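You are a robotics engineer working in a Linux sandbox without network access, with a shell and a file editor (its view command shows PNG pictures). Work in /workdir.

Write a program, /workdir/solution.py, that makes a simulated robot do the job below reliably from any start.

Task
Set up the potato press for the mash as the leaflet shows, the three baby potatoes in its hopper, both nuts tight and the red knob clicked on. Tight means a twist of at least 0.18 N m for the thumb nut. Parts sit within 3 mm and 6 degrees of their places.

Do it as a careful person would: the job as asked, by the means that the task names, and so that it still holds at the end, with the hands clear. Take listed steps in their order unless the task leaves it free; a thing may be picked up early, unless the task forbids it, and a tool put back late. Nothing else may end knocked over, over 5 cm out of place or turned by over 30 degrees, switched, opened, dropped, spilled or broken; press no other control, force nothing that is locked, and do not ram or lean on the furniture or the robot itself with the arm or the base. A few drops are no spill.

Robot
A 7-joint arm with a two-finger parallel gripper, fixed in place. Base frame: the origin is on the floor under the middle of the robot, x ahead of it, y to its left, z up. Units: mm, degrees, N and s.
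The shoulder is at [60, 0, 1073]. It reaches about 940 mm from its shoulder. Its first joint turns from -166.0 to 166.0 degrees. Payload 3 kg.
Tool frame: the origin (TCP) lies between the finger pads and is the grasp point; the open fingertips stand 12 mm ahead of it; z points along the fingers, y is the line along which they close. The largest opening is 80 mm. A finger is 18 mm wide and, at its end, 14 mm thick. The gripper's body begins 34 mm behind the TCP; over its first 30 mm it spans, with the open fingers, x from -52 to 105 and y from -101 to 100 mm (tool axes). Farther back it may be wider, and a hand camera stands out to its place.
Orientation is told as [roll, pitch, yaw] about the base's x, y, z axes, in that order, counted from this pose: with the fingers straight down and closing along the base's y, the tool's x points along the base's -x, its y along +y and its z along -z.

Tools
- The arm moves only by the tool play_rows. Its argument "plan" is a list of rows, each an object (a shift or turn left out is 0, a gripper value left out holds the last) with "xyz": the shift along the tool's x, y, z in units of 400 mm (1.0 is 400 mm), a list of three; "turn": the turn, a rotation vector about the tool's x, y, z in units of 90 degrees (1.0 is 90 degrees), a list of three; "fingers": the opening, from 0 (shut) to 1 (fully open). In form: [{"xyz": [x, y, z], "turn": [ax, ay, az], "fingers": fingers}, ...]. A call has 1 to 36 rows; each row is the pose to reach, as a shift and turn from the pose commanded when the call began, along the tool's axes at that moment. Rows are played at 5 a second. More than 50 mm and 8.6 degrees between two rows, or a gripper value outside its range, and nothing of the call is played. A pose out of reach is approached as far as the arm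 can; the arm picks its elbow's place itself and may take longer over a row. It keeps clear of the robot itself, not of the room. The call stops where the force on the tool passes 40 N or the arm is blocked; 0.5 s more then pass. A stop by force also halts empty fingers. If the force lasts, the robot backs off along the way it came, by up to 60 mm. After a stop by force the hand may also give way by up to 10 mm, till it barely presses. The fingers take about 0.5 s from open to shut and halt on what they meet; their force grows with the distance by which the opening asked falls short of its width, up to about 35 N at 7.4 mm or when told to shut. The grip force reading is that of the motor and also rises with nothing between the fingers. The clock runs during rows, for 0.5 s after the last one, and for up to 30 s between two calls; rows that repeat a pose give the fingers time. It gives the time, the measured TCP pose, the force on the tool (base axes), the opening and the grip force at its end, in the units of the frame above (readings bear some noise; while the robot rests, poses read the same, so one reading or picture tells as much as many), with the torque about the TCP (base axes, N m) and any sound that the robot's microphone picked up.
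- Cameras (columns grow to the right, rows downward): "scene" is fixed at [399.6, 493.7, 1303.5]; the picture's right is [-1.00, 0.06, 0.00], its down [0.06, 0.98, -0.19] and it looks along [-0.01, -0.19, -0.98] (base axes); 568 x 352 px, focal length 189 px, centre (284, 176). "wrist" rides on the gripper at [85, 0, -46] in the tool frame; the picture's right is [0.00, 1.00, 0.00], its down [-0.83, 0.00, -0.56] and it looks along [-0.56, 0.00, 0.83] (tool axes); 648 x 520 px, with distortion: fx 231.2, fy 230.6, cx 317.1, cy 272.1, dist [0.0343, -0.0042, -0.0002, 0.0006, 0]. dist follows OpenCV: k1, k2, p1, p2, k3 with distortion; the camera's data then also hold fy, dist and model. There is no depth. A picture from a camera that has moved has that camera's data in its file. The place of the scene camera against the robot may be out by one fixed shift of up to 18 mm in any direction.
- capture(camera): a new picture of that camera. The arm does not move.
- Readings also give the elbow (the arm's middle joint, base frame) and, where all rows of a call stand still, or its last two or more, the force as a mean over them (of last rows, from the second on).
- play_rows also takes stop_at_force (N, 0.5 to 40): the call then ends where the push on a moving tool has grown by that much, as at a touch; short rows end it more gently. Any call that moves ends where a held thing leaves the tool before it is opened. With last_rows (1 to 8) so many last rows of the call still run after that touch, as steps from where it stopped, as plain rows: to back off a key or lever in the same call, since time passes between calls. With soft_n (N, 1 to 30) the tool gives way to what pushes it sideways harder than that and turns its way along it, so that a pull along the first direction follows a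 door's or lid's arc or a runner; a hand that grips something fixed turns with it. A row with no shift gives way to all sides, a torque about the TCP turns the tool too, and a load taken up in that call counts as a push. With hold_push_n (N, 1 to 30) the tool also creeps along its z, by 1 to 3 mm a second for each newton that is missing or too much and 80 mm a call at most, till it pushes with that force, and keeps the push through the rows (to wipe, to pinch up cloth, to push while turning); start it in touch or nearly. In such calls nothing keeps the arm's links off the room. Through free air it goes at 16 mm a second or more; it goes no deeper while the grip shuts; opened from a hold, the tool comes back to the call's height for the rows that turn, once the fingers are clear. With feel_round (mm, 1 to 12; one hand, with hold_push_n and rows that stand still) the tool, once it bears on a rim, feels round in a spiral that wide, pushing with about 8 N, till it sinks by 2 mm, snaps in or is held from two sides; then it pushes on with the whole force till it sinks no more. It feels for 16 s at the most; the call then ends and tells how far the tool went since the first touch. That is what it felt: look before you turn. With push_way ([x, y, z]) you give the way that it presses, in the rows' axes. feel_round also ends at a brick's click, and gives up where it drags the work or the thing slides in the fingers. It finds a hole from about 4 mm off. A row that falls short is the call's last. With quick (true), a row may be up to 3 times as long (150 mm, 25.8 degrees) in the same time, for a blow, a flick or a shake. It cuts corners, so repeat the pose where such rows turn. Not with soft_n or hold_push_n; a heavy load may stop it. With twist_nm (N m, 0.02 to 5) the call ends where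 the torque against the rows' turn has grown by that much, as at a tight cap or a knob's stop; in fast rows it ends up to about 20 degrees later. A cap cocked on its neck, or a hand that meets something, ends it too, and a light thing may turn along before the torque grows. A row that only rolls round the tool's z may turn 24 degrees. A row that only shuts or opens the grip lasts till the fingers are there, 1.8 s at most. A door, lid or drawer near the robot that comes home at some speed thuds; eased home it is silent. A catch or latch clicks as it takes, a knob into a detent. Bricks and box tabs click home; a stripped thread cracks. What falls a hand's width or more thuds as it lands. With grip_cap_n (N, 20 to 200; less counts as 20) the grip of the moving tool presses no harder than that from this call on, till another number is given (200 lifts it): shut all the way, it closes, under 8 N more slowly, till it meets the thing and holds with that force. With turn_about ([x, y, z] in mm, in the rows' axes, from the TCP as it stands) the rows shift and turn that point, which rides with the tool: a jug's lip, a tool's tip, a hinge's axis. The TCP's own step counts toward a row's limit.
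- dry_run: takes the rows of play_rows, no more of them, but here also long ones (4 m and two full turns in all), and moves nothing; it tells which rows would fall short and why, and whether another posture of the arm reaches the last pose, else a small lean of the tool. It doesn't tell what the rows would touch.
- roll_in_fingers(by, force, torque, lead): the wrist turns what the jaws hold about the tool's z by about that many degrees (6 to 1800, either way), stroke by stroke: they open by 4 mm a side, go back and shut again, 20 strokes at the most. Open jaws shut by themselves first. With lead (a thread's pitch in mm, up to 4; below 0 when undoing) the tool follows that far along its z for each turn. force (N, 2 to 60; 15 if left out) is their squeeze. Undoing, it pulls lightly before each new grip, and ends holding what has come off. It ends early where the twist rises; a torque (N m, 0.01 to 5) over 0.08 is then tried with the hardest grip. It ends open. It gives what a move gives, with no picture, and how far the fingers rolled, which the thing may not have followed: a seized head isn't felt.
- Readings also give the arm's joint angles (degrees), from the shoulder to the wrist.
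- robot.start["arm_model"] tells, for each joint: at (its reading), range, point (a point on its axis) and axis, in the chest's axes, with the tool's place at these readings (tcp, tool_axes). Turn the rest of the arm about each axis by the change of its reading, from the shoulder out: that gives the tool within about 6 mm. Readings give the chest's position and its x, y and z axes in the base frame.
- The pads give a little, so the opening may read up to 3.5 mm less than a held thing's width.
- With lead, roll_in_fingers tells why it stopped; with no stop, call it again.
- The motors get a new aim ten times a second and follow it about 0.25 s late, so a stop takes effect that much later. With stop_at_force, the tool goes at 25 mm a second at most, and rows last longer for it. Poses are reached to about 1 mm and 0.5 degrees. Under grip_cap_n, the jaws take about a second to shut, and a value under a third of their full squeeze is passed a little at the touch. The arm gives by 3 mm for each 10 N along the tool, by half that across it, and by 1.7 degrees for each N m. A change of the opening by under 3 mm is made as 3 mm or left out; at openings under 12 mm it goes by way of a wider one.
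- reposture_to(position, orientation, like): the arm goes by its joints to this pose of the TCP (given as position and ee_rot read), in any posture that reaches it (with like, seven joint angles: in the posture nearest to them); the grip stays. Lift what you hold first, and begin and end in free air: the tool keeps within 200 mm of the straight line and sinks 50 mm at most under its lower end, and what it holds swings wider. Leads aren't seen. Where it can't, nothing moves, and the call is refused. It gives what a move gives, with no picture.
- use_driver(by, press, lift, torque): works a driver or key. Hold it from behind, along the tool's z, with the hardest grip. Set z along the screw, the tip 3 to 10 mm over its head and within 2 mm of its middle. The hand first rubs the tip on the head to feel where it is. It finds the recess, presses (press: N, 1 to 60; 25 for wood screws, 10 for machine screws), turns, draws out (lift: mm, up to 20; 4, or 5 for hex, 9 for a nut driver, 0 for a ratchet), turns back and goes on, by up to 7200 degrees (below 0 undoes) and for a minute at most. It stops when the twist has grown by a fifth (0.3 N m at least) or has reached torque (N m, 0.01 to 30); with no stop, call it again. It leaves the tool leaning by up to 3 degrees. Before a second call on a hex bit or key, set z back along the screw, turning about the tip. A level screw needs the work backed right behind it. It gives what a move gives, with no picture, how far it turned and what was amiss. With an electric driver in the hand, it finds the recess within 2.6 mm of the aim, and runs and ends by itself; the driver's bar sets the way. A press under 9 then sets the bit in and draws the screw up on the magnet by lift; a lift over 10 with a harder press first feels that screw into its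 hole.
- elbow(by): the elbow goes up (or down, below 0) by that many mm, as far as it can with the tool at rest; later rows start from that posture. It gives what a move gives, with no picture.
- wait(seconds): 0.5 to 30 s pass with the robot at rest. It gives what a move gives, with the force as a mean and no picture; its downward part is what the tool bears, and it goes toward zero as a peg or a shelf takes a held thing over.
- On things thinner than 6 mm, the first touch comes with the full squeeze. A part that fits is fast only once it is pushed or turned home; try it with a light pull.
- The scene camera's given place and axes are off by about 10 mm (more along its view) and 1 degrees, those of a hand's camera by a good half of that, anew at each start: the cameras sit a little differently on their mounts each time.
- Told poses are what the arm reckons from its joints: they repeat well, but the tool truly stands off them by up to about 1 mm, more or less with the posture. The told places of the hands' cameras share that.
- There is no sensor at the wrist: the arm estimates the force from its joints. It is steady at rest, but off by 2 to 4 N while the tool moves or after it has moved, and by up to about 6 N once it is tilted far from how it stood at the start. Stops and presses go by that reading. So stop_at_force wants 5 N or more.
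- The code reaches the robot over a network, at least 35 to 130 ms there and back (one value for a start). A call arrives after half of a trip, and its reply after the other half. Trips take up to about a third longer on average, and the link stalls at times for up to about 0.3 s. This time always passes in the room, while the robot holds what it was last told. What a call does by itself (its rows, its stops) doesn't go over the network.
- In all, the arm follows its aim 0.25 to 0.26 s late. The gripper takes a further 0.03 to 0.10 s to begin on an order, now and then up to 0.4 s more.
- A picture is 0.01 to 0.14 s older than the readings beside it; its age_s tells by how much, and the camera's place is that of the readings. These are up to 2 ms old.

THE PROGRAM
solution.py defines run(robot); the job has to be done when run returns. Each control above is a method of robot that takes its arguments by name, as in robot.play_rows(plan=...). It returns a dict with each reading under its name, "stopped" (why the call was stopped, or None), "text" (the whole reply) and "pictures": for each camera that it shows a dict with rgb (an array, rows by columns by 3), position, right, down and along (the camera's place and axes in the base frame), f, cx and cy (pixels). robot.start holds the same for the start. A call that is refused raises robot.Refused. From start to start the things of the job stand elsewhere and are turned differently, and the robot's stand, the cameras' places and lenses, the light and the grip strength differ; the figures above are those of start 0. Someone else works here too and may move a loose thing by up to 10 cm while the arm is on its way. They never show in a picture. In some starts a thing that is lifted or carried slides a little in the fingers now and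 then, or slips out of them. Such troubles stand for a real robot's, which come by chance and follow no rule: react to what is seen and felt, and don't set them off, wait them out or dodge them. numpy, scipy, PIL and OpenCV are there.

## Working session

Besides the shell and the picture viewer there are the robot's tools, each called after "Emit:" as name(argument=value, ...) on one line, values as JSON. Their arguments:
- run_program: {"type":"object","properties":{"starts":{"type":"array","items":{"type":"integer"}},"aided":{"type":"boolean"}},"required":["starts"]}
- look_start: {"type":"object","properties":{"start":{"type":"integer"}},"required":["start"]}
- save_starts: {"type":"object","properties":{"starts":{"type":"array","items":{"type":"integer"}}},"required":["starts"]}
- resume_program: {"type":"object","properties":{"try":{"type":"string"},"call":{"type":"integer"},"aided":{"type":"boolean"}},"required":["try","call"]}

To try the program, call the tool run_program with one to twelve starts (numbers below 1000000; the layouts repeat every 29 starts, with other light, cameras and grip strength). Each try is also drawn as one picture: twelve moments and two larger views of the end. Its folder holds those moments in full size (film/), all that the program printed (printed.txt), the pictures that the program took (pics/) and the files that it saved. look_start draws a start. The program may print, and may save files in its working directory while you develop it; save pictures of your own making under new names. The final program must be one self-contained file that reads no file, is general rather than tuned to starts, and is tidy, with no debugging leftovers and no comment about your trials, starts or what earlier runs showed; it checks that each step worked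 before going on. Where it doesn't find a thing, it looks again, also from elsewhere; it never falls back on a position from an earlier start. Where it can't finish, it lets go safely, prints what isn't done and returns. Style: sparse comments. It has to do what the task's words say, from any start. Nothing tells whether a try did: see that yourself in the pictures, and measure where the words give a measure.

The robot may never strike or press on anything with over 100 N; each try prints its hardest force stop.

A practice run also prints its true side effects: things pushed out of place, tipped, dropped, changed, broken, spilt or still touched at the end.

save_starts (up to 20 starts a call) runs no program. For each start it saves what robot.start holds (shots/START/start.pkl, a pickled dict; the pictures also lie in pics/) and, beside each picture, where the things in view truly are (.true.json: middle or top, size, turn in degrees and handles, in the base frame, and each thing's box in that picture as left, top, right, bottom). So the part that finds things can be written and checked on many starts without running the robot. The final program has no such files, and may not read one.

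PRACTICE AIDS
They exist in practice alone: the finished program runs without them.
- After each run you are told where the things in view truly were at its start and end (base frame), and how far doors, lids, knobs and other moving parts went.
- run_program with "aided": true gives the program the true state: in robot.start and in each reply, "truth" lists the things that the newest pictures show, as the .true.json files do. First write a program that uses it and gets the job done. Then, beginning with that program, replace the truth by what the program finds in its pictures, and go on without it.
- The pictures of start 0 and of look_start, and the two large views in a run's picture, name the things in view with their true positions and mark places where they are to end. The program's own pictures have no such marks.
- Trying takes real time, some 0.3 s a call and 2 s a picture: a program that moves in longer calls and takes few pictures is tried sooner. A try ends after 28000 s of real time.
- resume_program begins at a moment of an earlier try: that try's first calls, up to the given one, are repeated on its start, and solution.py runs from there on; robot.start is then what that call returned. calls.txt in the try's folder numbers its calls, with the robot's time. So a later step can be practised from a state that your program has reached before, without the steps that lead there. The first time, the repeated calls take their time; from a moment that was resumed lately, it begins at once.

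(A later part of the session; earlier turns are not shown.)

```bash
cd /workdir && cat src/d_view.py src/e_calib.py src/m_arm.py
```

```text
# ---------------------------------------------------------------- pictures

def hand_boxes(opening):
    """The hand as boxes (middle, half sides) in the tool frame; the first four are the fingers."""
    boxes = [((0, s * (opening / 2 + y), z), half)
             for y, z, half in ((7, 1, (9, 7, 11)), (16, -22, (10.5, 11, 13))) for s in (1, -1)]
    boxes += [((0, 0, -45), (23, 103, 11)), ((0, 0, -82), (32, 104, 26)), ((-40, 0, -56), (12, 18, 19)),
              ((92, 0, -54), (17, 15, 17)), ((55, 0, -76), (25, 6, 16)), ((0, 0, -150), (44, 44, 45)),
              ((0, -60, -132), (24, 30, 24))]
    return np.array(boxes, float)


def sample(image, px):
    px = np.asarray(px, np.float32)
    flat = px.reshape(-1, px.shape[-2], 2)
    out = cv2.remap(image, flat, None, cv2.INTER_LINEAR, borderMode=cv2.BORDER_REPLICATE)
    return out.reshape(px.shape[:-1] + image.shape[2:])


class View:
    """An undistorted picture with the poses of its camera and of the tool."""

    def __init__(self, picture, tool=None, opening=80.0, mount=Pose()):
        self.K = np.array([[picture['f'], 0, picture['cx']], [0, picture.get('fy', picture['f']), picture['cy']], [0, 0, 1]])
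        rgb = np.ascontiguousarray(picture['rgb'])
        self.size = np.array(rgb.shape[1::-1])
        dist = np.array(picture.get('dist', np.zeros(5)), float)
        maps = cv2.initUndistortRectifyMap(self.K, dist, None, self.K, tuple(self.size), cv2.CV_32FC1)
        self.rgb = cv2.remap(rgb, *maps, cv2.INTER_CUBIC, borderMode=cv2.BORDER_REPLICATE)
        self.valid = cv2.remap(np.ones(rgb.shape[:2], np.uint8), *maps, cv2.INTER_NEAREST)
        self.smooth = cv2.GaussianBlur(self.rgb.astype(np.float32), (0, 0), 0.6)
        axes = np.array([picture['right'], picture['down'], picture['along']], float).T
        self.told = Pose(picture['position'], Rotation.from_matrix(axes).as_matrix())
        self.camera, self.tool, self.opening = self.told @ mount, tool, opening
        self.maps = {}

    def project(self, points):
        c = self.camera.local(points)
        return c[..., :2] / np.maximum(c[..., 2:], 1) * np.diag(self.K)[:2] + self.K[:2, 2]

    def rays(self, px):
        px = np.asarray(px, float)
        return unit(np.c_[(px - self.K[:2, 2]) / np.diag(self.K)[:2], np.ones(len(px))] @ self.camera.R.T)

    def on_level(self, px, z):
        rays = self.rays(px)
        return self.camera.t + rays * ((z - self.camera.t[2]) / np.minimum(rays[:, 2:], -1e-3))

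    def slope(self, points):
        """Pixels moved for each mm of a point, as 2 x 3 matrices."""
        c = self.camera.local(points)
        rows = self.camera.R.T[None, :2] - (c[:, :2] / c[:, 2:])[..., None] * self.camera.axis
        return rows * self.K[0, 0] / c[:, 2, None, None]

    def shows(self, points, margin=1.0):
        """Whether points lie in the picture and are not behind the hand."""
        px = self.project(points)
        seen = ((px > 3) & (px < self.size - 4)).all(1)
        seen[seen] = self.valid[tuple(px[seen, ::-1].astype(int).T)] > 0
        if self.tool is not None:
            eye, boxes = self.tool.local(self.camera.t), hand_boxes(self.opening)[:5]
            way = self.tool.local(points)[:, None] - eye + 1e-6
            a, b = ((boxes[:, 0] + s * (boxes[:, 1] + margin) - eye) / way for s in (-1, 1))
            enter, leave = np.minimum(a, b).max(2), np.maximum(a, b).min(2)
            seen &= ~((enter < leave) & (enter < 1) & (leave > 0)).any(1)
        return seen


class Outline:
    """The visible edges and some visible surface points of a shape in one view."""

    def __init__(self, shape, pose, view, others=(), most=240):
        eye = pose.local(view.camera.t)
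        way = unit(eye - shape.points)
        a, b = (shape.face_a * way).sum(1), (shape.face_b * way).sum(1)
        rim = (a > 0) != (b > 0)

        def visible(chosen, most):
            chosen = np.flatnonzero(chosen)
            if len(chosen) > most:
                chosen = np.random.default_rng(0).choice(chosen, most, replace=False)
            chosen = chosen[~shape.hides(shape.points[chosen] + 0.6 * shape.outward[chosen], eye)]
            own = len(chosen)
            chosen = chosen[view.shows(pose(shape.points[chosen]))]
            for other, where in others:
                chosen = chosen[~other.hides(where.local(pose(shape.points[chosen])), where.local(view.camera.t))]
            return chosen, len(chosen) / max(own, 1)

        edge, self.share = visible(rim | (shape.sharp & (a > 0) & (b > 0)), most)
        self.view, self.points, self.along = view, shape.points[edge], shape.along[edge]
        self.weight = np.where(rim[edge], 1.0, 0.4) * shape.length[edge] / shape.length.mean()
        self.surface = shape.points[visible(~shape.sharp & (np.minimum(a, b) > 0.35), most // 2)[0]]

    def placed(self, pose):
        """Edge points in space and in the picture, their normals there, and the pixel slopes."""
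        points = pose(self.points)
        slope = self.view.slope(points)
        along = unit(np.einsum('nij,nj->ni', slope, self.along @ pose.R.T))
        return points, self.view.project(points), along[:, ::-1] * [1, -1], slope


def nearest_edges(view, px, normal, reach):
    """Offset along each normal of the likeliest edge within reach, and its strength from 0 to 1."""
    steps = np.arange(-reach - 1, reach + 1.01, 0.5)
    line = px[:, None] + steps[:, None] * normal[:, None]
    side = (normal[:, ::-1] * [1, -1])[:, None]
    colours = sum(sample(view.smooth, line + k * side) for k in (-1, 0, 1)) / 3
    change = colours[:, 2:] - colours[:, :-2]
    level = colours[:, 1:-1].mean(2)
    tint = change - change.mean(2, keepdims=True)
    rise = np.sqrt(change.mean(2) ** 2 + 4 * (tint ** 2).mean(2))
    left, mid, right = rise[:, :-2], rise[:, 1:-1], rise[:, 2:]
    offset = steps[2:-2] + 0.25 * (left - right) / np.minimum(left - 2 * mid + right, -1e-6)
    contrast = (mid / (1.5 + 0.04 * level[:, 1:-1])) ** 2
    strength = np.where((mid >= left) & (mid > right), contrast / (1 + contrast), 0)
    best = (strength * contrast ** 0.2 * np.exp(-(steps[2:-2] / reach) ** 2 * 1.5)).argmax(1)
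    rows = np.arange(len(px))
    return np.clip(offset[rows, best], -reach, reach), strength[rows, best]


def refine(shape, pose, views, slack, others=(), reaches=(4, 3, 2, 2), frame=np.eye(3), prior=None, pivot=None):
    """Fit a pose to the edges in the views; slack is its play (mm, degrees) along and about frame's axes."""
    prior = prior or pose
    pivot = shape.middle if pivot is None else pivot
    stiffness = np.diag(1 / np.asarray(slack, float)) @ np.kron(np.eye(2), frame.T)
    for reach in reaches:
        rows = []
        for view in views:
            outline = Outline(shape, pose, view, others)
            if len(outline.points) > 5:
                points, px, normal, slope = outline.placed(pose)
                offset, strength = nearest_edges(view, px, normal, reach)
                shift = np.einsum('ni,nij->nj', normal, slope)
                spin = np.cross(points - pose(pivot), shift) * np.pi / 180
                rows.append(np.c_[shift, spin, offset, strength * outline.weight])
        if not rows:
            break
        rows = np.vstack(rows)
        J, offset, weight = rows[:, :6], rows[:, 6], rows[:, 7]
        drift = np.r_[pose(pivot) - prior(pivot), turn_vector(pose.R @ prior.R.T)]
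        step = np.zeros(6)
        for scale in reach * np.array([0.6, 0.4, 0.3, 0.25, 0.25]):
            w = weight / (1 + ((offset - J @ step) / scale) ** 2) ** 2
            step = np.linalg.solve(J.T * w @ J + stiffness.T @ stiffness,
                                   J.T * w @ offset - stiffness.T @ stiffness @ drift)
        pose = pose.turned(turn(step[3:], np.linalg.norm(step[3:])), pose(pivot)).shifted(step[:3])
    return pose


def calibrate(views):
    """The hand camera's true pose against its told one, from features matched between views."""
    sift = cv2.SIFT_create(2000, contrastThreshold=0.015, enable_precise_upscale=True)
    found = []
    for view in views:
        grey = cv2.createCLAHE(2.0, (6, 6)).apply(cv2.cvtColor(view.rgb, cv2.COLOR_RGB2GRAY))
        keys, looks = sift.detectAndCompute(grey, None)
        rays = view.rays([k.pt for k in keys])
        free = view.shows(view.camera.t + 300 * rays, margin=8)
        found.append((rays[free] @ view.camera.R, np.sqrt(looks / looks.sum(1, keepdims=True))[free]))
    pairs = []
    for (i, (rays_i, looks_i)), (j, (rays_j, looks_j)) in itertools.combinations(enumerate(found), 2):
        gap = np.sqrt(np.maximum(2 - 2 * looks_i @ looks_j.T, 0))
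        rows, (best, second) = np.arange(len(gap)), np.argpartition(gap, 1, axis=1)[:, :2].T
        sure = (gap[rows, best] < 0.8 * gap[rows, second]) & (gap.argmin(0)[best] == rows)
        pairs.append(np.c_[np.tile([i, j], (sure.sum(), 1)), rays_i[sure], rays_j[best[sure]]])
    pairs = np.vstack(pairs)
    i, j = pairs[:, :2].astype(int).T

    def mount(x):
        return Pose(x[:3], turn(x[3:], np.linalg.norm(x[3:])))

    def misses(x):
        cameras = [view.told @ mount(x) for view in views]
        t, R = np.array([c.t for c in cameras]), np.array([c.R for c in cameras])
        a, b = np.einsum('nij,nj->ni', R[i], pairs[:, 2:5]), np.einsum('nij,nj->ni', R[j], pairs[:, 5:])
        across_a, across_b = np.cross(t[j] - t[i], a), np.cross(t[j] - t[i], b)
        return views[0].K[0, 0] * (across_a * b).sum(1) / np.sqrt((across_a ** 2 + across_b ** 2).sum(1) + 1e-9)

    x = np.zeros(6)
    for scale in (4, 2, 1, 0.4):
        x = least_squares(lambda x: np.r_[misses(x), x / [30, 30, 30, 3, 3, 3]], x, loss='cauchy', f_scale=scale,
                          x_scale=[5, 5, 5, 1, 1, 1]).x
    return mount(x), int((abs(misses(x)) < 0.7).sum())


# ---------------------------------------------------------------- the arm

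ARM_SHOULDER = np.array([60.0, 0.0, 1073.0])
UPPER_ARM, FOREARM, FOREARM_KINK, WRIST_TO_TCP, WRIST_OFFSET = 327.0, 393.0, 12.1, 207.0, 88.0
TWIST_MIDDLE, TWIST_RANGE, LONGEST_STRETCH = 45.0, 148.0, 713.0


def pointing(yaw, tilt=0.0):
    """Fingers down with the camera looking towards yaw; a positive tilt leans them to the camera's side."""
    return turn(Z, yaw) @ turn(Y, tilt) @ FINGERS_DOWN


class Postures:
    """How the arm stands, elbow up, at each of some tool poses."""

    def __init__(self, tools):
        self.t, self.R = np.array([p.t for p in tools]), np.array([p.R for p in tools])
        x, z = self.R[:, :, 0], self.R[:, :, 2]
        self.wrist = self.t - WRIST_TO_TCP * z
        for _ in range(4):
            self.stretch = np.linalg.norm(self.wrist - ARM_SHOULDER, axis=1)
            cosine = (self.stretch ** 2 + FOREARM ** 2 - UPPER_ARM ** 2) / (2 * self.stretch * FOREARM)
            droop = np.arccos(np.clip(cosine, -1, 1))[:, None] + np.radians(FOREARM_KINK)
            line = unit(self.wrist - ARM_SHOULDER)
            left = unit(np.cross(Z, line))
            self.forearm = line * np.cos(droop) - np.cross(line, left) * np.sin(droop)
            bend = np.cross(self.forearm, z)
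            inward = unit(np.cross(bend + 0.6 * left, z))
            self.wrist = self.t - WRIST_TO_TCP * z + WRIST_OFFSET * inward
        self.stretch = np.linalg.norm(self.wrist - ARM_SHOULDER, axis=1)
        self.hinge = np.cross(z, inward)
        self.twist = wrap(np.degrees(np.arctan2(-dot(self.hinge, x), dot(inward, x))) - TWIST_MIDDLE)
        self.lean = np.degrees(np.arccos(np.clip(-z[:, 2], -1, 1)))
        self.fine = ((self.stretch < LONGEST_STRETCH) & (self.stretch > 300) & (abs(self.twist) < TWIST_RANGE)
                     & (dot(bend, left) > -0.2) & (abs(self.hinge[:, 2]) < 0.6))
        self.strain = ((self.lean / 45) ** 2 + (self.twist / 300) ** 2 + (np.maximum(self.stretch - 680, 0) / 30) ** 2
                       + 2 * self.hinge[:, 2] ** 2)


def within_reach(tool):
    """The pose, drawn in towards the shoulder as far as needed."""
    for _ in range(3):
        excess = Postures([tool]).stretch[0] - LONGEST_STRETCH
        if excess > 0:
            tool = tool.shifted(unit((ARM_SHOULDER - tool.t) * [1, 1, 0]) * excess)
    return tool


def glide(start, goal, step, step_turn):
    """Poses from start to goal, eased at both ends, turning the way that the last joint allows."""
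    def attitude(pose):
        lean = swing(-Z, pose.axis)
        twist = heading(-(lean.T @ pose.R)[:, 0]) - heading(pose.t - ARM_SHOULDER)
        return np.r_[pose.t, turn_vector(lean), wrap(twist - TWIST_MIDDLE) + TWIST_MIDDLE + heading(pose.t - ARM_SHOULDER)]

    a, b = attitude(start), attitude(goal)
    change = b - a
    count = int(np.ceil(max(np.linalg.norm(change[:3]) / step, np.linalg.norm(change[3:]) / step_turn, 1)))
    shares = np.cumsum([0.5] + [1] * (count - 1) + [0.5]) / count if count > 1 else [1.0]
    rows = [a + change * s for s in shares]
    return [Pose(r[:3], turn(r[3:6], np.linalg.norm(r[3:6])) @ pointing(r[6])) for r in rows]


class Arm:
    def __init__(self, robot):
        self.robot = robot
        self.read(robot.start)

    def read(self, reply):
        attitude = Rotation.from_euler('xyz', reply['ee_rot'], degrees=True).as_matrix()
        self.pose, self.opening, self.reply = Pose(reply['position'], attitude @ FINGERS_DOWN), reply['opening'], reply
        self.force = np.array(reply.get('mean force', reply['wrist_force']), float)
        return not reply['stopped'] and not any('out of reach' in key for key in reply)

    def row(self, pose):
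        return {'xyz': (self.pose.local(pose.t) / 400).tolist(), 'turn': (turn_vector(self.pose.R.T @ pose.R) / 90).tolist()}

    def move(self, *goals, opening=None, step=40.0, settle=2, **options):
        """Go through the goals; False if the arm was stopped or fell short."""
        path = [self.pose]
        for goal in goals:
            path += glide(path[-1], goal, step, 7.5)
        path = path[1:] + path[-1:] * settle
        fingers = {} if opening is None else {'fingers': float(np.clip(opening / 80, 0, 1))}
        while path:
            near = itertools.takewhile(lambda p: np.linalg.norm(turn_vector(p.R @ self.pose.R.T)) < 170, path[:36])
            plan = [self.row(p) for p in near]
            plan[0].update(fingers)
            path, fingers = path[len(plan):], {}
            if not self.read(self.robot.play_rows(plan=plan, **options)):
                return False
        return True

    def fingers(self, opening, **options):
        return self.read(self.robot.play_rows(plan=[{'fingers': float(np.clip(opening / 80, 0, 1))}], **options))
```

```bash
cd /workdir && cat src/n_plan.py src/p_job.py
```

```text
# ---------------------------------------------------------------- grasps and clearance

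@dataclass(eq=False)
class Thing:
    kind: str
    pose: Pose
    seated: bool = False

    @property
    def shape(self):
        return SHAPES[self.kind]

    @property
    def middle(self):
        return self.pose(self.shape.middle)


@dataclass
class Hold:
    """Where a part is taken, in its own frame; the TCP may be up to `give` higher."""
    at: tuple
    width: float
    give: float = 4.0
    spins: tuple = tuple(range(0, 360, 10))
    slant: float = 0.0
    play: float = 9.0


PITCHES = (0, -5, 5, -10, 10, -20, 20, -28, 28, -35, 35, -42, 40, 45, 55, 65)
HOLDS = {
    'bowl': [Hold((0, 55.9, 41), 3.5, slant=-10)],
    'spacer': [Hold((0, 0, 48), 20.6, 6)],
    'cradle': [Hold((0, 47.8, 13), 12, spins=tuple(s + e for s in range(-40, 41, 10) for e in (0, 180)))],
    'hopper': [Hold((0, 45.3, 67), 2.5)],
    'disc': [Hold((0, 0, 25), 7, 2)],
    'potato': [Hold((0, 0, 17), 33, 5, play=10)],
    'plunger': [Hold((0, 0, 74), 12)],
    'bar': [Hold((38, 0, 14), 17.6, spins=(0, 180))],
    'bush': [Hold((0, 0, 24), 30, 2)],
    'nut': [Hold((0, 0, 16), 26.4, 3, play=7)],
    'knob': [Hold((0, 0, 15), 41.5, 5, play=7)],
}


@functools.lru_cache(None)
def grasps(kind):
    """(hold, tool pose in the part's frame) for all pitches at which the hand is clear of the part itself."""
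    found = []
    for hold in HOLDS[kind]:
        boxes = hand_boxes(hold.width + 2 * hold.play)
        for side, pitch in itertools.product((0, 180), PITCHES):
            tool = Pose(hold.at, turn(X, hold.slant) @ pointing(side, pitch))
            inside = abs(tool.local(SHAPES[kind].points)[:, None] - boxes[:, 0]) < boxes[:, 1] + 2
            if not inside.all(2).any():
                found += [(hold, Pose(R=turn(Z, spin)) @ tool) for spin in hold.spins]
    return found


@functools.lru_cache(None)
def hand_cloud(opening):
    clouds = []
    for index, (middle, half) in enumerate(hand_boxes(opening)):
        half = half + (index >= 4) * 2
        axes = [np.linspace(-h, h, int(np.ceil(2 * h / (4.5 if index < 2 else 6.5))) + 1) for h in half]
        grid = np.stack(np.meshgrid(*axes), -1).reshape(-1, 3)
        clouds.append(middle + grid[(grid[:, 2] == half[2]) | (abs(grid[:, 0]) == half[0])])
    return np.vstack(clouds).astype(np.float32)


class Relief:
    """Heights of all that stands on the table, on a grid in the board's frame."""
    CELL, CORNER, SIZE = 2.0, np.array([-800.0, -500.0]), np.array([800, 500])
    LINK_RADIUS = 53.0

    def __init__(self, board, things):
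        self.board = board
        u, v = self.CORNER[:, None, None] + (np.indices(self.SIZE) + 0.5) * self.CELL
        height = np.where((abs(u) < BOARD_HALF[0]) & (abs(v) < BOARD_HALF[1]), 0, -BOARD_THICK)
        # Keep out of the strip behind the board, where the leaflet and the kitchenware stand.
        height = np.where((u < 20) & (v > 160), np.minimum(1.8 * (v - 160), 280), height)
        height = np.where((u >= 20) & (v > np.clip(320 - 0.35 * u, 145, 200)), np.where(v > 260, 240, 105), height)
        height = height.astype(np.float32)
        for thing in things:
            points = board.local(thing.pose(thing.shape.cloud))
            np.maximum.at(height, self.cells(points), points[:, 2])
        self.tight = cv2.dilate(height, cv2.getStructuringElement(cv2.MORPH_ELLIPSE, (3, 3))) + 1.5
        self.roomy = cv2.dilate(height, cv2.getStructuringElement(cv2.MORPH_ELLIPSE, (11, 11))) + 1.5
        ball = self.LINK_RADIUS ** 2 - ((np.indices((13, 13)) - 6) ** 2).sum(0) * (5 * self.CELL) ** 2
        coarse = ndimage.grey_dilation(ndimage.maximum_filter(height, 5)[2::5, 2::5], footprint=ball > 0, structure=np.sqrt(abs(ball)))
        self.for_links = coarse.repeat(5, 0).repeat(5, 1)

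    def cells(self, points):
        return tuple(np.moveaxis(np.clip((points[..., :2] - self.CORNER) / self.CELL, 0, self.SIZE - 1).astype(int), -1, 0))

    def rise(self, postures, opening, load=np.zeros((0, 3))):
        """How far each pose has to go up to be clear, just so and with room to spare."""
        cloud = np.vstack([hand_cloud(round(opening)), load], dtype=np.float32)
        R = (self.board.R.T @ postures.R).astype(np.float32)
        points = cloud @ R.swapaxes(1, 2) + self.board.local(postures.t)[:, None].astype(np.float32)
        links = self.board.local([postures.wrist + k * postures.hinge for k in (-15, 30, 75)]
                                 + [postures.wrist + 60 * postures.hinge - k * postures.forearm for k in (50, 100, 150)])
        arm = (self.for_links[self.cells(links)] - links[..., 2]).max(0)
        cells = self.cells(points)
        return [np.maximum((heights[cells] - points[..., 2]).max(1), arm + spare)
                for heights, spare in ((self.tight, 0), (self.roomy, 15))]


@dataclass
class Choice:
    cost: float
    tool: Pose
    hold: Hold = None
    rise: float = 0.0


def pick_choices(thing, relief):
    """The ways to take a thing where it is, best first."""
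    choices = []
    for hold in HOLDS[thing.kind]:
        tools = [thing.pose @ tool for h, tool in grasps(thing.kind) if h is hold]
        tools = [tool for tool, fine in zip(tools, Postures(tools).fine) if fine]
        if tools:
            postures = Postures(tools)
            tight, roomy = np.maximum(relief.rise(postures, hold.width + 2 * hold.play), 0)
            cost = postures.strain + 0.05 * tight + np.minimum((roomy - tight) / 10, 1)
            choices += [Choice(c, tool.shifted(Z * rise), hold)
                        for c, tool, rise in zip(cost, tools, tight) if rise <= hold.give]
    return sorted(choices, key=lambda choice: choice.cost)


def put_choice(held, hold, places, fall, relief):
    """The best tool pose that brings a part (at `held` in the tool frame) to one of the places, or up to `fall` above."""
    tools = [place @ held.inverse() for place in places]
    tight, roomy = np.maximum(relief.rise(Postures(tools), hold.width + 8), 0)
    tools = [tool.shifted(Z * rise) for tool, rise in zip(tools, tight)]
    postures = Postures(tools)
    cost = postures.strain + tight / 25 + np.minimum((roomy - tight) / 10, 1)
    cost[(tight > fall) | ~postures.fine] = np.inf
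    best = cost.argmin()
    return Choice(cost[best], tools[best], hold, tight[best])


def plan_transfer(thing, places, fall, relief):
    """The best pick of a thing from which it can be put at one of the places, or None."""
    best, lowest = None, np.inf
    for pick in pick_choices(thing, relief):
        if pick.cost >= lowest:
            break
        cost = pick.cost + put_choice(pick.tool.inverse() @ thing.pose, pick.hold, places, fall, relief).cost
        if cost < lowest:
            best, lowest = pick, cost
    return best


# ---------------------------------------------------------------- the job

class Trouble(Exception):
    pass


def level(pose):
    return Pose(pose.t, swing(pose.axis, Z) @ pose.R)


def looking_at(target, distance, yaw, tilt=0.0):
    """The tool pose whose camera looks at a point from that distance."""
    R = pointing(yaw, tilt)
    return Pose(target - R @ (np.array([85, 0, -46]) + distance * np.array([-0.562, 0, 0.827])), R)


class Job:
    def __init__(self, robot):
        self.robot, self.arm = robot, Arm(robot)
        self.mount, self.board, self.stand = Pose(), None, None
        self.things, self.load, self.held = [], None, None

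    def look(self):
        picture = self.robot.capture(camera='wrist')['pictures']['wrist']
        return View(picture, self.arm.pose, self.arm.opening, self.mount)

    def relief(self, without=None):
        return Relief(self.board, [t for t in self.things if t is not without and t is not self.load])

    def others(self, thing):
        return [(t.shape, t.pose) for t in self.things
                if t is not thing and np.linalg.norm((t.pose.t - thing.pose.t)[:2]) < 180]

    def travel(self, goal, opening=None):
        """Go to a pose over the top of all that is in the way."""
        relief, start = self.relief(), self.arm.pose
        load = self.held(self.load.shape.cloud) if self.load else np.zeros((0, 3))
        height = max(start.t[2], goal.t[2])
        for _ in range(4):
            ends = [within_reach(Pose([*p.t[:2], height], p.R)) for p in (start, goal)]
            rise = relief.rise(Postures(glide(*ends, 15, 5)), max(self.arm.opening, opening or 0), load)[1].max()
            if rise < -10:
                break
            height += rise + 16
        way = [p for p, q in zip(ends, (start, goal)) if np.linalg.norm(p.t - q.t) > 2]
        return self.arm.move(*way, goal, opening=opening)

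    def survey(self):
        views, outward = [], heading(self.board.R[:, 1])
        for u in (330, 165, 0, -165, -330):
            self.arm.move(within_reach(Pose(self.board((u, -50, 260)), pointing(outward))))
            views.append(self.look())
        for yaw, tilt, target, distance in ((-70, 0, (0, 0, 60), 330), (0, -22, (0, 0, 130), 260), (0, 22, (0, -40, 60), 290),
                                            (80, 0, (0, -20, 60), 330), (170, 0, (0, -60, 60), 330), (170, 25, (0, -20, 60), 290)):
            self.arm.move(within_reach(looking_at(self.board(target), distance, outward + yaw, tilt)))
            views.append(self.look())
        self.mount, _ = calibrate(views)
        for view in views:
            view.camera = view.told @ self.mount
        return views

    def take(self, thing, pick):
        hold, grasp = pick.hold, thing.pose.inverse() @ pick.tool
        back = unit(Z - pick.tool.R[2, 1] * pick.tool.R[:, 1])
        self.travel(pick.tool.shifted(65 * back), hold.width + 2 * hold.play)
        view = self.look()
        before = thing.pose
        thing.pose = refine(thing.shape, thing.pose, [view], [3, 3, 0.3, 0.3, 0.3, 0.1 if thing.shape.round else 3], self.others(thing), (6, 4, 3, 2))
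        tool = thing.pose @ grasp
        note('relook', thing.pose.t - before.t)
        self.arm.move(tool.shifted(25 * back), settle=0)
        ok = self.arm.move(tool, stop_at_force=10)
        note('at grasp', ok, tool.local(self.arm.pose.t))
        self.arm.fingers(0, grip_cap_n=20 if thing.kind == 'potato' else 200)
        note('closed', self.arm.opening, self.arm.reply['grip_force'])
        self.load, self.held = thing, self.arm.pose.inverse() @ thing.pose
        self.arm.move(self.arm.pose.shifted(50 * Z), step=20)
        self.check_load(self.look())

    def check_load(self, view):
        thing = self.load
        pose = refine(thing.shape, view.tool @ self.held, [view], [3, 1, 3, 3, 4, 1], (), (10, 6, 4, 3, 2), view.tool.R, pivot=self.held.inverse().t)
        held = view.tool.inverse() @ pose
        note('in hand', held.t - self.held.t, turn_vector(held.R @ self.held.R.T), self.arm.opening)
        self.held, thing.pose = held, pose

    def put(self, thing, hold, seat, entry, fall):
        spins = range(0, 360, 10) if thing.shape.round else (0, 180)
        choice = put_choice(self.held, hold, [seat @ Pose(R=turn(Z, a)) for a in spins], fall, self.relief())
        place = (choice.tool @ self.held)
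        hover = Z * max(self.stand.pose.t[2] + entry + 8 - place.t[2], 8)
        self.travel(choice.tool.shifted(hover))
        view = self.look()
        self.check_load(view)
        stand = refine(self.stand.shape, self.stand.pose, [view], [1, 1, 0.2, 0.1, 0.1, 0.5], self.others(self.stand))
        note('stand', stand.t - self.stand.pose.t, turn_vector(stand.R @ self.stand.pose.R.T), 'rise', choice.rise)
        tool = place @ self.held.inverse()
        self.arm.move(tool.shifted(hover))
        note('hover error', self.arm.pose.t - tool.t - hover)
        ok = self.arm.move(tool, stop_at_force=8, step=4)
        note('down', ok, self.arm.pose.t - tool.t, self.arm.force, self.arm.reply['stopped'])
        return tool

    def release(self, hold):
        self.look()
        self.load.pose, self.load.seated = self.arm.pose @ self.held, True
        self.arm.fingers(self.arm.opening + 8)
        self.load = None
        tool = self.arm.pose
        self.arm.move(tool.shifted(60 * unit(Z - tool.R[2, 1] * tool.R[:, 1])), step=20)
        return self.look()
```

```bash
cd /workdir && cat dbg.py dev.py mk.sh; cat x1.py
```

```text
import pickle, time
np.set_printoptions(suppress=True, precision=1, linewidth=200)
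NAMES={'catch bowl':'bowl','black spacer':'spacer','hopper cradle':'cradle','steel hopper':'hopper','ricing disc':'disc','boiled baby potato':'potato','plunger':'plunger','cross bar':'bar','guide bush':'bush','thumb nut':'nut','palm knob':'knob','press stand':'stand'}
LOG=[]; META=[]
def note(*a):
    with open('log.txt','a') as f: print('[%d]'%len(META),*[round(float(x),1) if isinstance(x,(float,np.floating)) else x for x in a],file=f)
_look=Job.look
def look(self):
    r=self.robot.capture(camera='wrist'); self.truth=r.get('truth')
    v=View(r['pictures']['wrist'], self.arm.pose, self.arm.opening, self.mount); v.truth=self.truth
    P=lambda p: None if p is None else (p.t,p.R)
    META.append(dict(tool=P(self.arm.pose),opening=self.arm.opening,mount=P(self.mount),board=P(self.board),things=[(t.kind,P(t.pose),t.seated) for t in self.things],load=self.things.index(self.load) if self.load else None,held=P(self.held),truth=self.truth))
    pickle.dump(META,open('meta.pkl','wb'))
    return v
Job.look=look
def save_state(job,name):
    P=lambda p: None if p is None else (p.t,p.R)
    note('STATE',name,repr(dict(mount=[x.round(5).tolist() for x in P(job.mount)],board=[x.round(5).tolist() for x in P(job.board)],things=[(t.kind,[x.round(4).tolist() for x in P(t.pose)],t.seated) for t in job.things])))
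def from_truth(job,robot):
    T={t['name']:t for t in robot.start['truth']}
    y=T['cross bar']['yaw']; R=turn(Z,y); S=np.array(T['steel hopper']['centre'])+R@[194.5,-70,0]; S[2]=792
    job.board=Pose(S,R); vs=job.survey(); T={}
    for v in vs:
        for t in v.truth:
            if t['name'] in NAMES: T[(NAMES[t['name']],tuple(np.round(np.array(t['centre'])/15)))]=t
    def cost(sh,p,vs):
        a=b=1e-6
        for v in vs:
            o=Outline(sh,p,v)
            if len(o.points)<5: continue
            _,px,n,_=o.placed(p); off,st=nearest_edges(v,px,n,2); w=o.weight
            a+=(w*st/(1+(off/.7)**2)).sum(); b+=w.sum()
        return a/b
    for (k,_),t in T.items():
        sh=SHAPES[k]; c=np.array(t['centre']); R=turn(Z,t['yaw'])
        flat=not t['tilt'] or k=='potato'
        Rs=[R] if flat else [turn(turn(Z,a)@X,t['tilt']) for a in range(0,360,30)]
        best=max((refine(sh,Pose(c-r@sh.middle,r),vs[:5] if len(Rs)>1 else vs,[3,3,3,.01,.01,3] if flat else [3]*6) for r in Rs),key=lambda p:cost(sh,p,vs[:5]))
        if any(th.kind==k and np.linalg.norm(th.pose.t-best.t)<10 for th in job.things): continue
        job.things.append(Thing(k,best))
        if k=='stand': job.stand=job.things[-1]; job.stand.seated=True; note('stand',best.t,heading(best.R[:,0]),t)
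        if k=='potato': note(t)
    job.board=Pose(job.stand.pose.t,job.board.R)
def restore(job,st):
    job.mount=Pose(*st['mount']); job.board=Pose(*st['board'])
    job.things=[Thing(k,Pose(p[0],Rotation.from_matrix(p[1]).as_matrix()),s) for k,p,s in st['things']]
    job.stand=[t for t in job.things if t.kind=='stand'][0]
def true(job,v,k,near=130):
    return [(job.stand.pose.local(t['centre']),t['tilt'],t['yaw']) for t in v.truth or [] if NAMES.get(t['name'])==k and np.linalg.norm((t['centre']-job.stand.pose.t)[:2])<near]
def sounds(arm): return {k:v for k,v in arm.reply.items() if k not in ('text','time_s','position','ee_rot','wrist_force','opening','joint angles','elbow','chest position','chest axes','pictures','truth',"joints allow a turn about the tool's z of")}
import glob,pickle,sys,time,os
exec(''.join(open(f).read() for f in sorted(glob.glob('/workdir/src/*.py'))))
np.set_printoptions(suppress=True,precision=2,linewidth=200)
def L(f): return pickle.load(open(f,'rb'))
def mount(x): return Pose(x[:3],Rotation.from_rotvec(x[3:6],degrees=True).as_matrix())
def oldview(f,m=Pose()):
    d=L(f); v=View(d['pic'],Pose(d['p'],d['R']),80,m); v.truth=d['truth']; return v
def overlay(v,items,centre=None,half=60,size=480,label=''):
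    c=v.project(centre if centre is not None else items[0][1](items[0][0].middle)); k=size/(2*half)
    M=np.array([[k,0,size/2-k*c[0]],[0,k,size/2-k*c[1]]])
    im=cv2.warpAffine(np.ascontiguousarray(v.rgb[...,::-1]),M,(size,size),flags=cv2.INTER_CUBIC)
    im=(255*(im/255.)**0.75).astype(np.uint8)
    for sh,po in items:
        o=Outline(sh,po,v,most=2000)
        for q,w in zip(v.project(po(o.points))@M[:,:2].T+M[:,2],o.weight): cv2.circle(im,tuple((q*8).astype(int)),8,(255,0,255),-1,cv2.LINE_AA,3)
    cv2.putText(im,label,(4,16),0,0.5,(0,255,255),1); return im
def sheet(ims,cols,f='v/a.png'):
    ims=list(ims)
    while len(ims)%cols: ims.append(ims[0]*0)
    cv2.imwrite(f,np.vstack([np.hstack(ims[i:i+cols]) for i in range(0,len(ims),cols)]))
NAMES={'catch bowl':'bowl','black spacer':'spacer','hopper cradle':'cradle','steel hopper':'hopper','ricing disc':'disc','boiled baby potato':'potato','plunger':'plunger','cross bar':'bar','guide bush':'bush','thumb nut':'nut','palm knob':'knob','press stand':'stand'}
SV='s0 s1 s2 s3 s4 c0 c1 c2 c3 c4 c5'.split()
DIRS=sorted(glob.glob('/workdir/runs/010_*')+glob.glob('/workdir/runs/013_*'))
def survey(d):
    c=L(d+'/cache.pkl'); m=Pose(*c['m']); return [oldview(f'{d}/{n}.pkl',m) for n in SV],[(k,Pose(t,R)) for k,t,R in c['truth']]
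import json
def runviews(d):
    """views of a debug run, index as in its log (1-based -> list index-1)"""
    M=L(d+'/meta.pkl'); fs=sorted(f for f in glob.glob(d+'/pics/*_wrist.png') if not f.endswith('/000_wrist.png')); fs=fs[len(fs)-len(M):]
    class Lazy:
        meta=M
        def __len__(s): return len(M)
        def __getitem__(s,i):
            m=M[i-1]; f=fs[i-1]; j=json.load(open(f[:-4]+'.json')); j['rgb']=cv2.imread(f)[...,::-1]
            mo=M[-1]['mount']; v=View(j,Pose(*m['tool']),m['opening'],Pose(*mo)); v.truth=m['truth']; v.file=f
            v.things=[Thing(k,Pose(*p),s_) for k,p,s_ in m['things']]; v.load=None if m['load'] is None else v.things[m['load']]
            v.held=m['held'] and Pose(*m['held']); v.board=m['board'] and Pose(*m['board']); return v
    return Lazy()
def crop(v,c,half=100,size=400,label=''):
    return overlay(v,[],c,half,size,label)
#!/bin/bash
cat src/*.py dbg.py $1 > solution.py
def run(robot):
    job=Job(robot); from_truth(job,robot)
    SE={'bowl':[(0,0,13.6,2,20)],'spacer':[(-76,0,13.6,90,179),(76,0,13.6,90,179)],'cradle':[(0,0,69.6,3,179)],'hopper':[(0,0,71.6,3,80)],'disc':[(0,0,83.6,15,146)],'potato':[(0,21,87,60,146),(18,-10.5,87,60,146),(-18,-10.5,87,60,146)],'plunger':[(0,0,116,3,146)],'bar':[(0,0,158.5,3,208)]}
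    for k,ss in SE.items():
        for x,y,z,fall,entry in ss:
            th=[t for t in job.things if t.kind==k and not t.seated][0]
            seat=job.stand.pose@Pose((x,y,z))
            places=[seat@Pose(R=turn(Z,a)) for a in (range(0,360,10) if th.shape.round else (0,180))]
            c=plan_transfer(th,places,fall,job.relief(th))
            note('=====',k,'lean',Postures([c.tool]).lean[0],'t',job.arm.reply['time_s'])
            job.take(th,c); job.put(th,c.hold,seat,entry,fall); v=job.release(c.hold)
            th.pose=Pose(seat.t,level(th.pose).R)
            note('TRUE',[(job.stand.pose.local(t['centre'])-[x,y,z+th.shape.height/2],t['tilt']) for t in v.truth if NAMES.get(t['name'])==k and np.linalg.norm(t['centre']-seat.t)<130])
    save_state(job,'end')
```

```bash
cd /workdir && cat x3.py x4.py t5.py t6.py t2.py; ls runs; ls runs/010_* | head -40; ls shots/0 shots/0/pics
```

```text
def run(robot):
    job=Job(robot); restore(job,ST); arm=job.arm
    for t in job.things:
        if t.seated: t.pose=t.pose.shifted(Z*(2.2 if t.kind!='bar' else 1))
    job.board=job.board.shifted(Z*2.2); S=job.stand.pose
    get=lambda k,seated=False:[t for t in job.things if t.kind==k and t.seated==seated][0]
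    pl=get('plunger',True); vs=[]; out=heading(job.board.R[:,1])
    for yaw,tilt in ((-45,0),(45,0)):
        job.travel(looking_at(S((0,0,195)),150,out+yaw,tilt),80); vs.append(job.look())
    pl.pose=refine(pl.shape,pl.pose,vs,[2,2,4,3,3,.01],job.others(pl),(8,6,4,3,2,2)); note('plunger',S.local(pl.middle),pl.pose.axis@S.R*57,S.local(pl.pose((0,0,92))),true(job,vs[-1],'plunger'))
    th=get('bush'); top=pl.pose((0,0,92)); seat=Pose([*top[:2],S.t[2]+178],S.R)
    c=min(pick_choices(th,Relief(job.board,[job.stand])),key=lambda c:angle(c.tool.R[:,0]@job.board.R,[.28,-.96,.09]))
    job.take(th,c); tool=job.put(th,c.hold,seat,210,3); job.look()
    tool=tool.shifted(S((0,0,175))-seat.t); note('centre',arm.move(tool,stop_at_force=10,step=2),arm.force,arm.pose.t-tool.t); job.look()
    tool=tool.shifted(Z*-18); note('down',arm.move(tool,stop_at_force=8,step=2),arm.force,S.local((arm.pose@job.held).t),sounds(arm))
    v=job.release(c.hold); note(true(job,v,'bush'),true(job,v,'plunger'))
    th=get('nut'); seat=S@Pose((76,0,178))
    c=plan_transfer(th,[seat@Pose(R=turn(Z,a)) for a in range(0,360,10)],3,job.relief(th)); note('lean',Postures([c.tool]).lean)
    job.take(th,c); tool=job.put(th,c.hold,seat,179,3); job.look()
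    note('touch',arm.move(tool.shifted(Z*-10),stop_at_force=5,step=1),arm.force,S.local((arm.pose@job.held).t),sounds(arm)); v=job.look(); note(true(job,v,'nut'))
    save_state(job,'nut on tip')
    for i in range(2):
        arm.read(robot.roll_in_fingers(by=720,force=15,torque=.25,lead=1.0)); note(arm.reply['text']); note(S.local((arm.pose@job.held).t)); v=job.look(); note(true(job,v,'nut'))
def run(robot):
    job=Job(robot); restore(job,ST); arm=job.arm; S=job.stand.pose
    get=lambda k,seated=False:[t for t in job.things if t.kind==k and t.seated==seated][0]
    m=[]
    for i in range(8): arm.read(robot.wait(seconds=.5 if i<5 else 3)); m.append(arm.reply['moment'][2])
    note(str(m))
    get('nut').pose=S@Pose((76,0,169)); get('nut').seated=True
    arm.move(arm.pose.shifted(50*Z))
    pl=get('plunger',True); vs=[]; out=heading(job.board.R[:,1])
    for yaw,tilt in ((45,0),(-45,0)):
        job.travel(looking_at(S((0,0,195)),150,out+yaw,tilt),80); vs.append(job.look())
    pl.pose=refine(pl.shape,pl.pose,vs,[2,2,4,3,3,.01],job.others(pl),(8,6,4,3,2,2)); note('plunger',S.local(pl.middle),pl.pose.axis@S.R*57,S.local(pl.pose((0,0,92))),true(job,vs[-1],'plunger'))
    th=get('knob'); top=pl.pose((0,0,92)); seat=Pose(top+2*Z,S.R)
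    c=plan_transfer(th,[seat@Pose(R=turn(Z,a)) for a in range(0,360,10)],3,job.relief(th)); note('lean',Postures([c.tool]).lean)
    job.take(th,c); tool=job.put(th,c.hold,seat,210,3)
    def rep(s):
        v=job.look(); note(s,S.local((arm.pose@job.held).t),arm.force,arm.opening,arm.reply.get('heard'),(arm.reply['stopped'] or '')[:50],true(job,v,'knob'),true(job,v,'plunger'))
    rep('above')
    arm.move(tool.shifted(Z*-25),stop_at_force=5,step=1); rep('touch')
    save_state(job,'knob on')
    for f in (8,12,16,20,25,30):
        arm.read(robot.play_rows(plan=[{}]*8,hold_push_n=f,push_way=(-Z@arm.pose.R).tolist())); rep(f)
        if arm.reply.get('heard'): break
from dev import *
import collections
D=collections.defaultdict(list); refs=[]
rng=np.random.default_rng(0)
for di,d in enumerate(DIRS):
    V,T=survey(d); S=dict(T)['stand']; B=Pose([S.t[0],S.t[1],792],turn(Z,round(heading(S.R[:,0])/45)*45))
    allo=[(SHAPES[k],p) for k,p in T]
    def ground(u0,u1,v0,v1,z,n=300):
        out=[]
        for v in V:
            P=B(np.c_[rng.uniform(u0,u1,n),rng.uniform(v0,v1,n),np.full(n,z)]); P=P[v.shows(P,6)&(v.camera.local(P)[:,2]>50)]
            for s,p in allo:
                if len(P): P=P[~s.hides(p.local(P+Z),p.local(v.camera.t))]
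            if len(P): out.append(sample(v.smooth,v.project(P)))
        return np.vstack(out)
    bo=ground(-410,410,-138,138,0); ref=np.median(bo,0); refs.append(ref)
    D['board'].append((di,bo)); D['cloth'].append((di,ground(425,560,-145,140,-12,100))); D['table'].append((di,ground(-475,-425,-145,140,-12,100)))
    for k,p in T:
        sh=SHAPES[k]; out=[]
        for v in V:
            eye=p.local(v.camera.t); pts=sh.cloud[rng.choice(len(sh.cloud),min(200,len(sh.cloud)),replace=False)]
            if k=='stand': pts=np.c_[rng.uniform(-90,90,100),rng.uniform(-62,62,100),np.full(100,11)]
            P=p(pts); 
            if v.camera.local(P)[:,2].min()<50: continue
            # keep points whose pixel lies well inside the silhouette
            m=np.zeros((520,648),np.uint8); q=v.project(p(sh.cloud)).round().astype(int); ok=(q>=0).all(1)&(q<[648,520]).all(1); m[q[ok,1],q[ok,0]]=1
            m=cv2.erode(cv2.morphologyEx(m,cv2.MORPH_CLOSE,np.ones((5,5))),np.ones((3,3)))
            P=P[v.shows(P,6)]
            for s,pp in allo:
                if pp is not p and len(P) and np.linalg.norm(pp.t-p.t)<300: P=P[~s.hides(pp.local(P),pp.local(v.camera.t))]
            if len(P):
                q=v.project(P); q=q[m[q[:,1].round().astype(int),q[:,0].round().astype(int)]>0]
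                if len(q): out.append(sample(v.smooth,q))
        if out: D[k].append((di,np.vstack(out)))
    print(d[-2:],ref,[np.median(x[-1][1],0).round() for x in (D['cloth'],D['stand'],D['bowl'],D['potato'])])
pickle.dump((dict(D),refs),open('colours.pkl','wb'))
from dev import *
D,refs=L('colours.pkl')
def feat(c): l=np.log(c+6); return np.c_[l[:,0]-l[:,1],l[:,2]-l[:,1],l.mean(1)]
ims=[]
for k in D:
    F=np.vstack([feat(c)-feat(refs[i][None]) for i,c in D[k]])
    print(k,len(F),np.percentile(F,[5,25,50,75,95],axis=0).T.round(2).tolist())
    row=[]
    for a,b,ra,rb in ((0,1,(-1.2,.8),(-1.4,1.2)),(1,2,(-1.4,1.2),(-2.2,1))):
        H=np.histogram2d(F[:,b],F[:,a],bins=100,range=(rb,ra))[0][::-1]; H=np.log1p(H/H.max()*100); im=cv2.applyColorMap((H/H.max()*255).astype(np.uint8),cv2.COLORMAP_INFERNO)
        im=cv2.resize(im,(240,240),interpolation=0); cv2.drawMarker(im,(int(-ra[0]/(ra[1]-ra[0])*240),int(rb[1]/(rb[1]-rb[0])*240)),(0,255,0),0,10); row.append(im)
    im=np.hstack(row); cv2.putText(im,k,(4,16),0,.6,(255,255,255)); im[:,-2:]=255; im[-2:]=255; ims.append(im)
sheet(ims,4)
from dev import *
# posture model against joint readings
for s in (0,1,7,33):
    d=L(f'shots/{s}/start.pkl'); p=Pose(d['position'],Rotation.from_euler('xyz',d['ee_rot'],degrees=True).as_matrix()@FINGERS_DOWN)
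    P=Postures([p,Pose(p.t,turn(Z,30)@p.R)]); print(d['joint angles'],P.twist+45,P.fine,P.wrist[0],P.forearm[0],P.hinge[0])
SE={'bowl':[(0,0,13.6,2)],'spacer':[(-76,0,13.6,80),(76,0,13.6,80)],'cradle':[(0,0,69.6,3)],'hopper':[(0,0,71.6,3)],'disc':[(0,0,83.6,15)],'potato':[(0,20,87,60),(17,-10,87,60),(-17,-10,87,60)],'plunger':[(0,0,116,3)],'bar':[(0,0,158.5,3)],'bush':[(0,0,159.6,3)],'nut':[(-76,0,176,3),(76,0,176,3)],'knob':[(0,0,194,3)]}
for d in DIRS:
    T=[(k,Pose(t,R)) for k,t,R in L(d+'/cache.pkl')['truth']]; S=dict(T)['stand']; yaw=round(heading(S.R[:,0])/45)*45; B=Pose([S.t[0],S.t[1],792],turn(Z,yaw))
    things=[Thing(k,p if k!='stand' else B) for k,p in T]; out=[]; t0=time.time()
    for k,ss in SE.items():
        for x,y,z,fall in ss:
            th=[t for t in things if t.kind==k and not t.seated][0]
            rel=Relief(B,[t for t in things if t is not th]); seat=B@Pose((x,y,z))
            places=[seat@Pose(R=turn(Z,a)) for a in (range(0,360,15) if th.shape.round else (0,180))]
            c=plan_transfer(th,places,fall,rel)
            if c is None: out.append(f'{k}:NONE({len(pick_choices(th,rel))})')
            else:
                p=put_choice(c.tool.inverse()@th.pose,c.hold,places,fall,rel)
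                out.append(f'{k[:3]} {Postures([c.tool]).lean[0]:.0f}/{Postures([p.tool]).lean[0]:.0f}'+(f'^{p.rise:.0f}' if p.rise>.5 else ''))
            th.pose=seat; th.seated=True
    print(d[-2:],'%.0fs'%(time.time()-t0),' '.join(out))
002_start1
004_start0
005_start0
006_start0
007_start0
008_start0
009_start32
010_start15
010_start2
010_start3
011_start0
012_start0
013_start33
013_start34
013_start35
013_start40
013_start42
013_start43
013_start50
013_start52
013_start54
013_start55
013_start57
013_start58
014_start0
015_start0
016_start0
017_start0
018_start0
019_start0
020_start0
021_start0
022_start0
023_start0
runs/010_start15:
c0.pkl
c1.pkl
c2.pkl
c3.pkl
c4.pkl
c5.pkl
cache.pkl
calls.txt
film
film.png
pics
printed.txt
s0.pkl
s1.pkl
s2.pkl
s3.pkl
s4.pkl
solution.py

runs/010_start2:
c0.pkl
c1.pkl
c2.pkl
c3.pkl
c4.pkl
c5.pkl
cache.pkl
calls.txt
film
film.png
pics
printed.txt
s0.pkl
s1.pkl
s2.pkl
s3.pkl
s4.pkl
solution.py

shots/0:
pics
start.pkl

shots/0/pics:
000_scene.json
000_scene.png
000_scene.true.json
000_wrist.json
000_wrist.png
000_wrist.true.json
```

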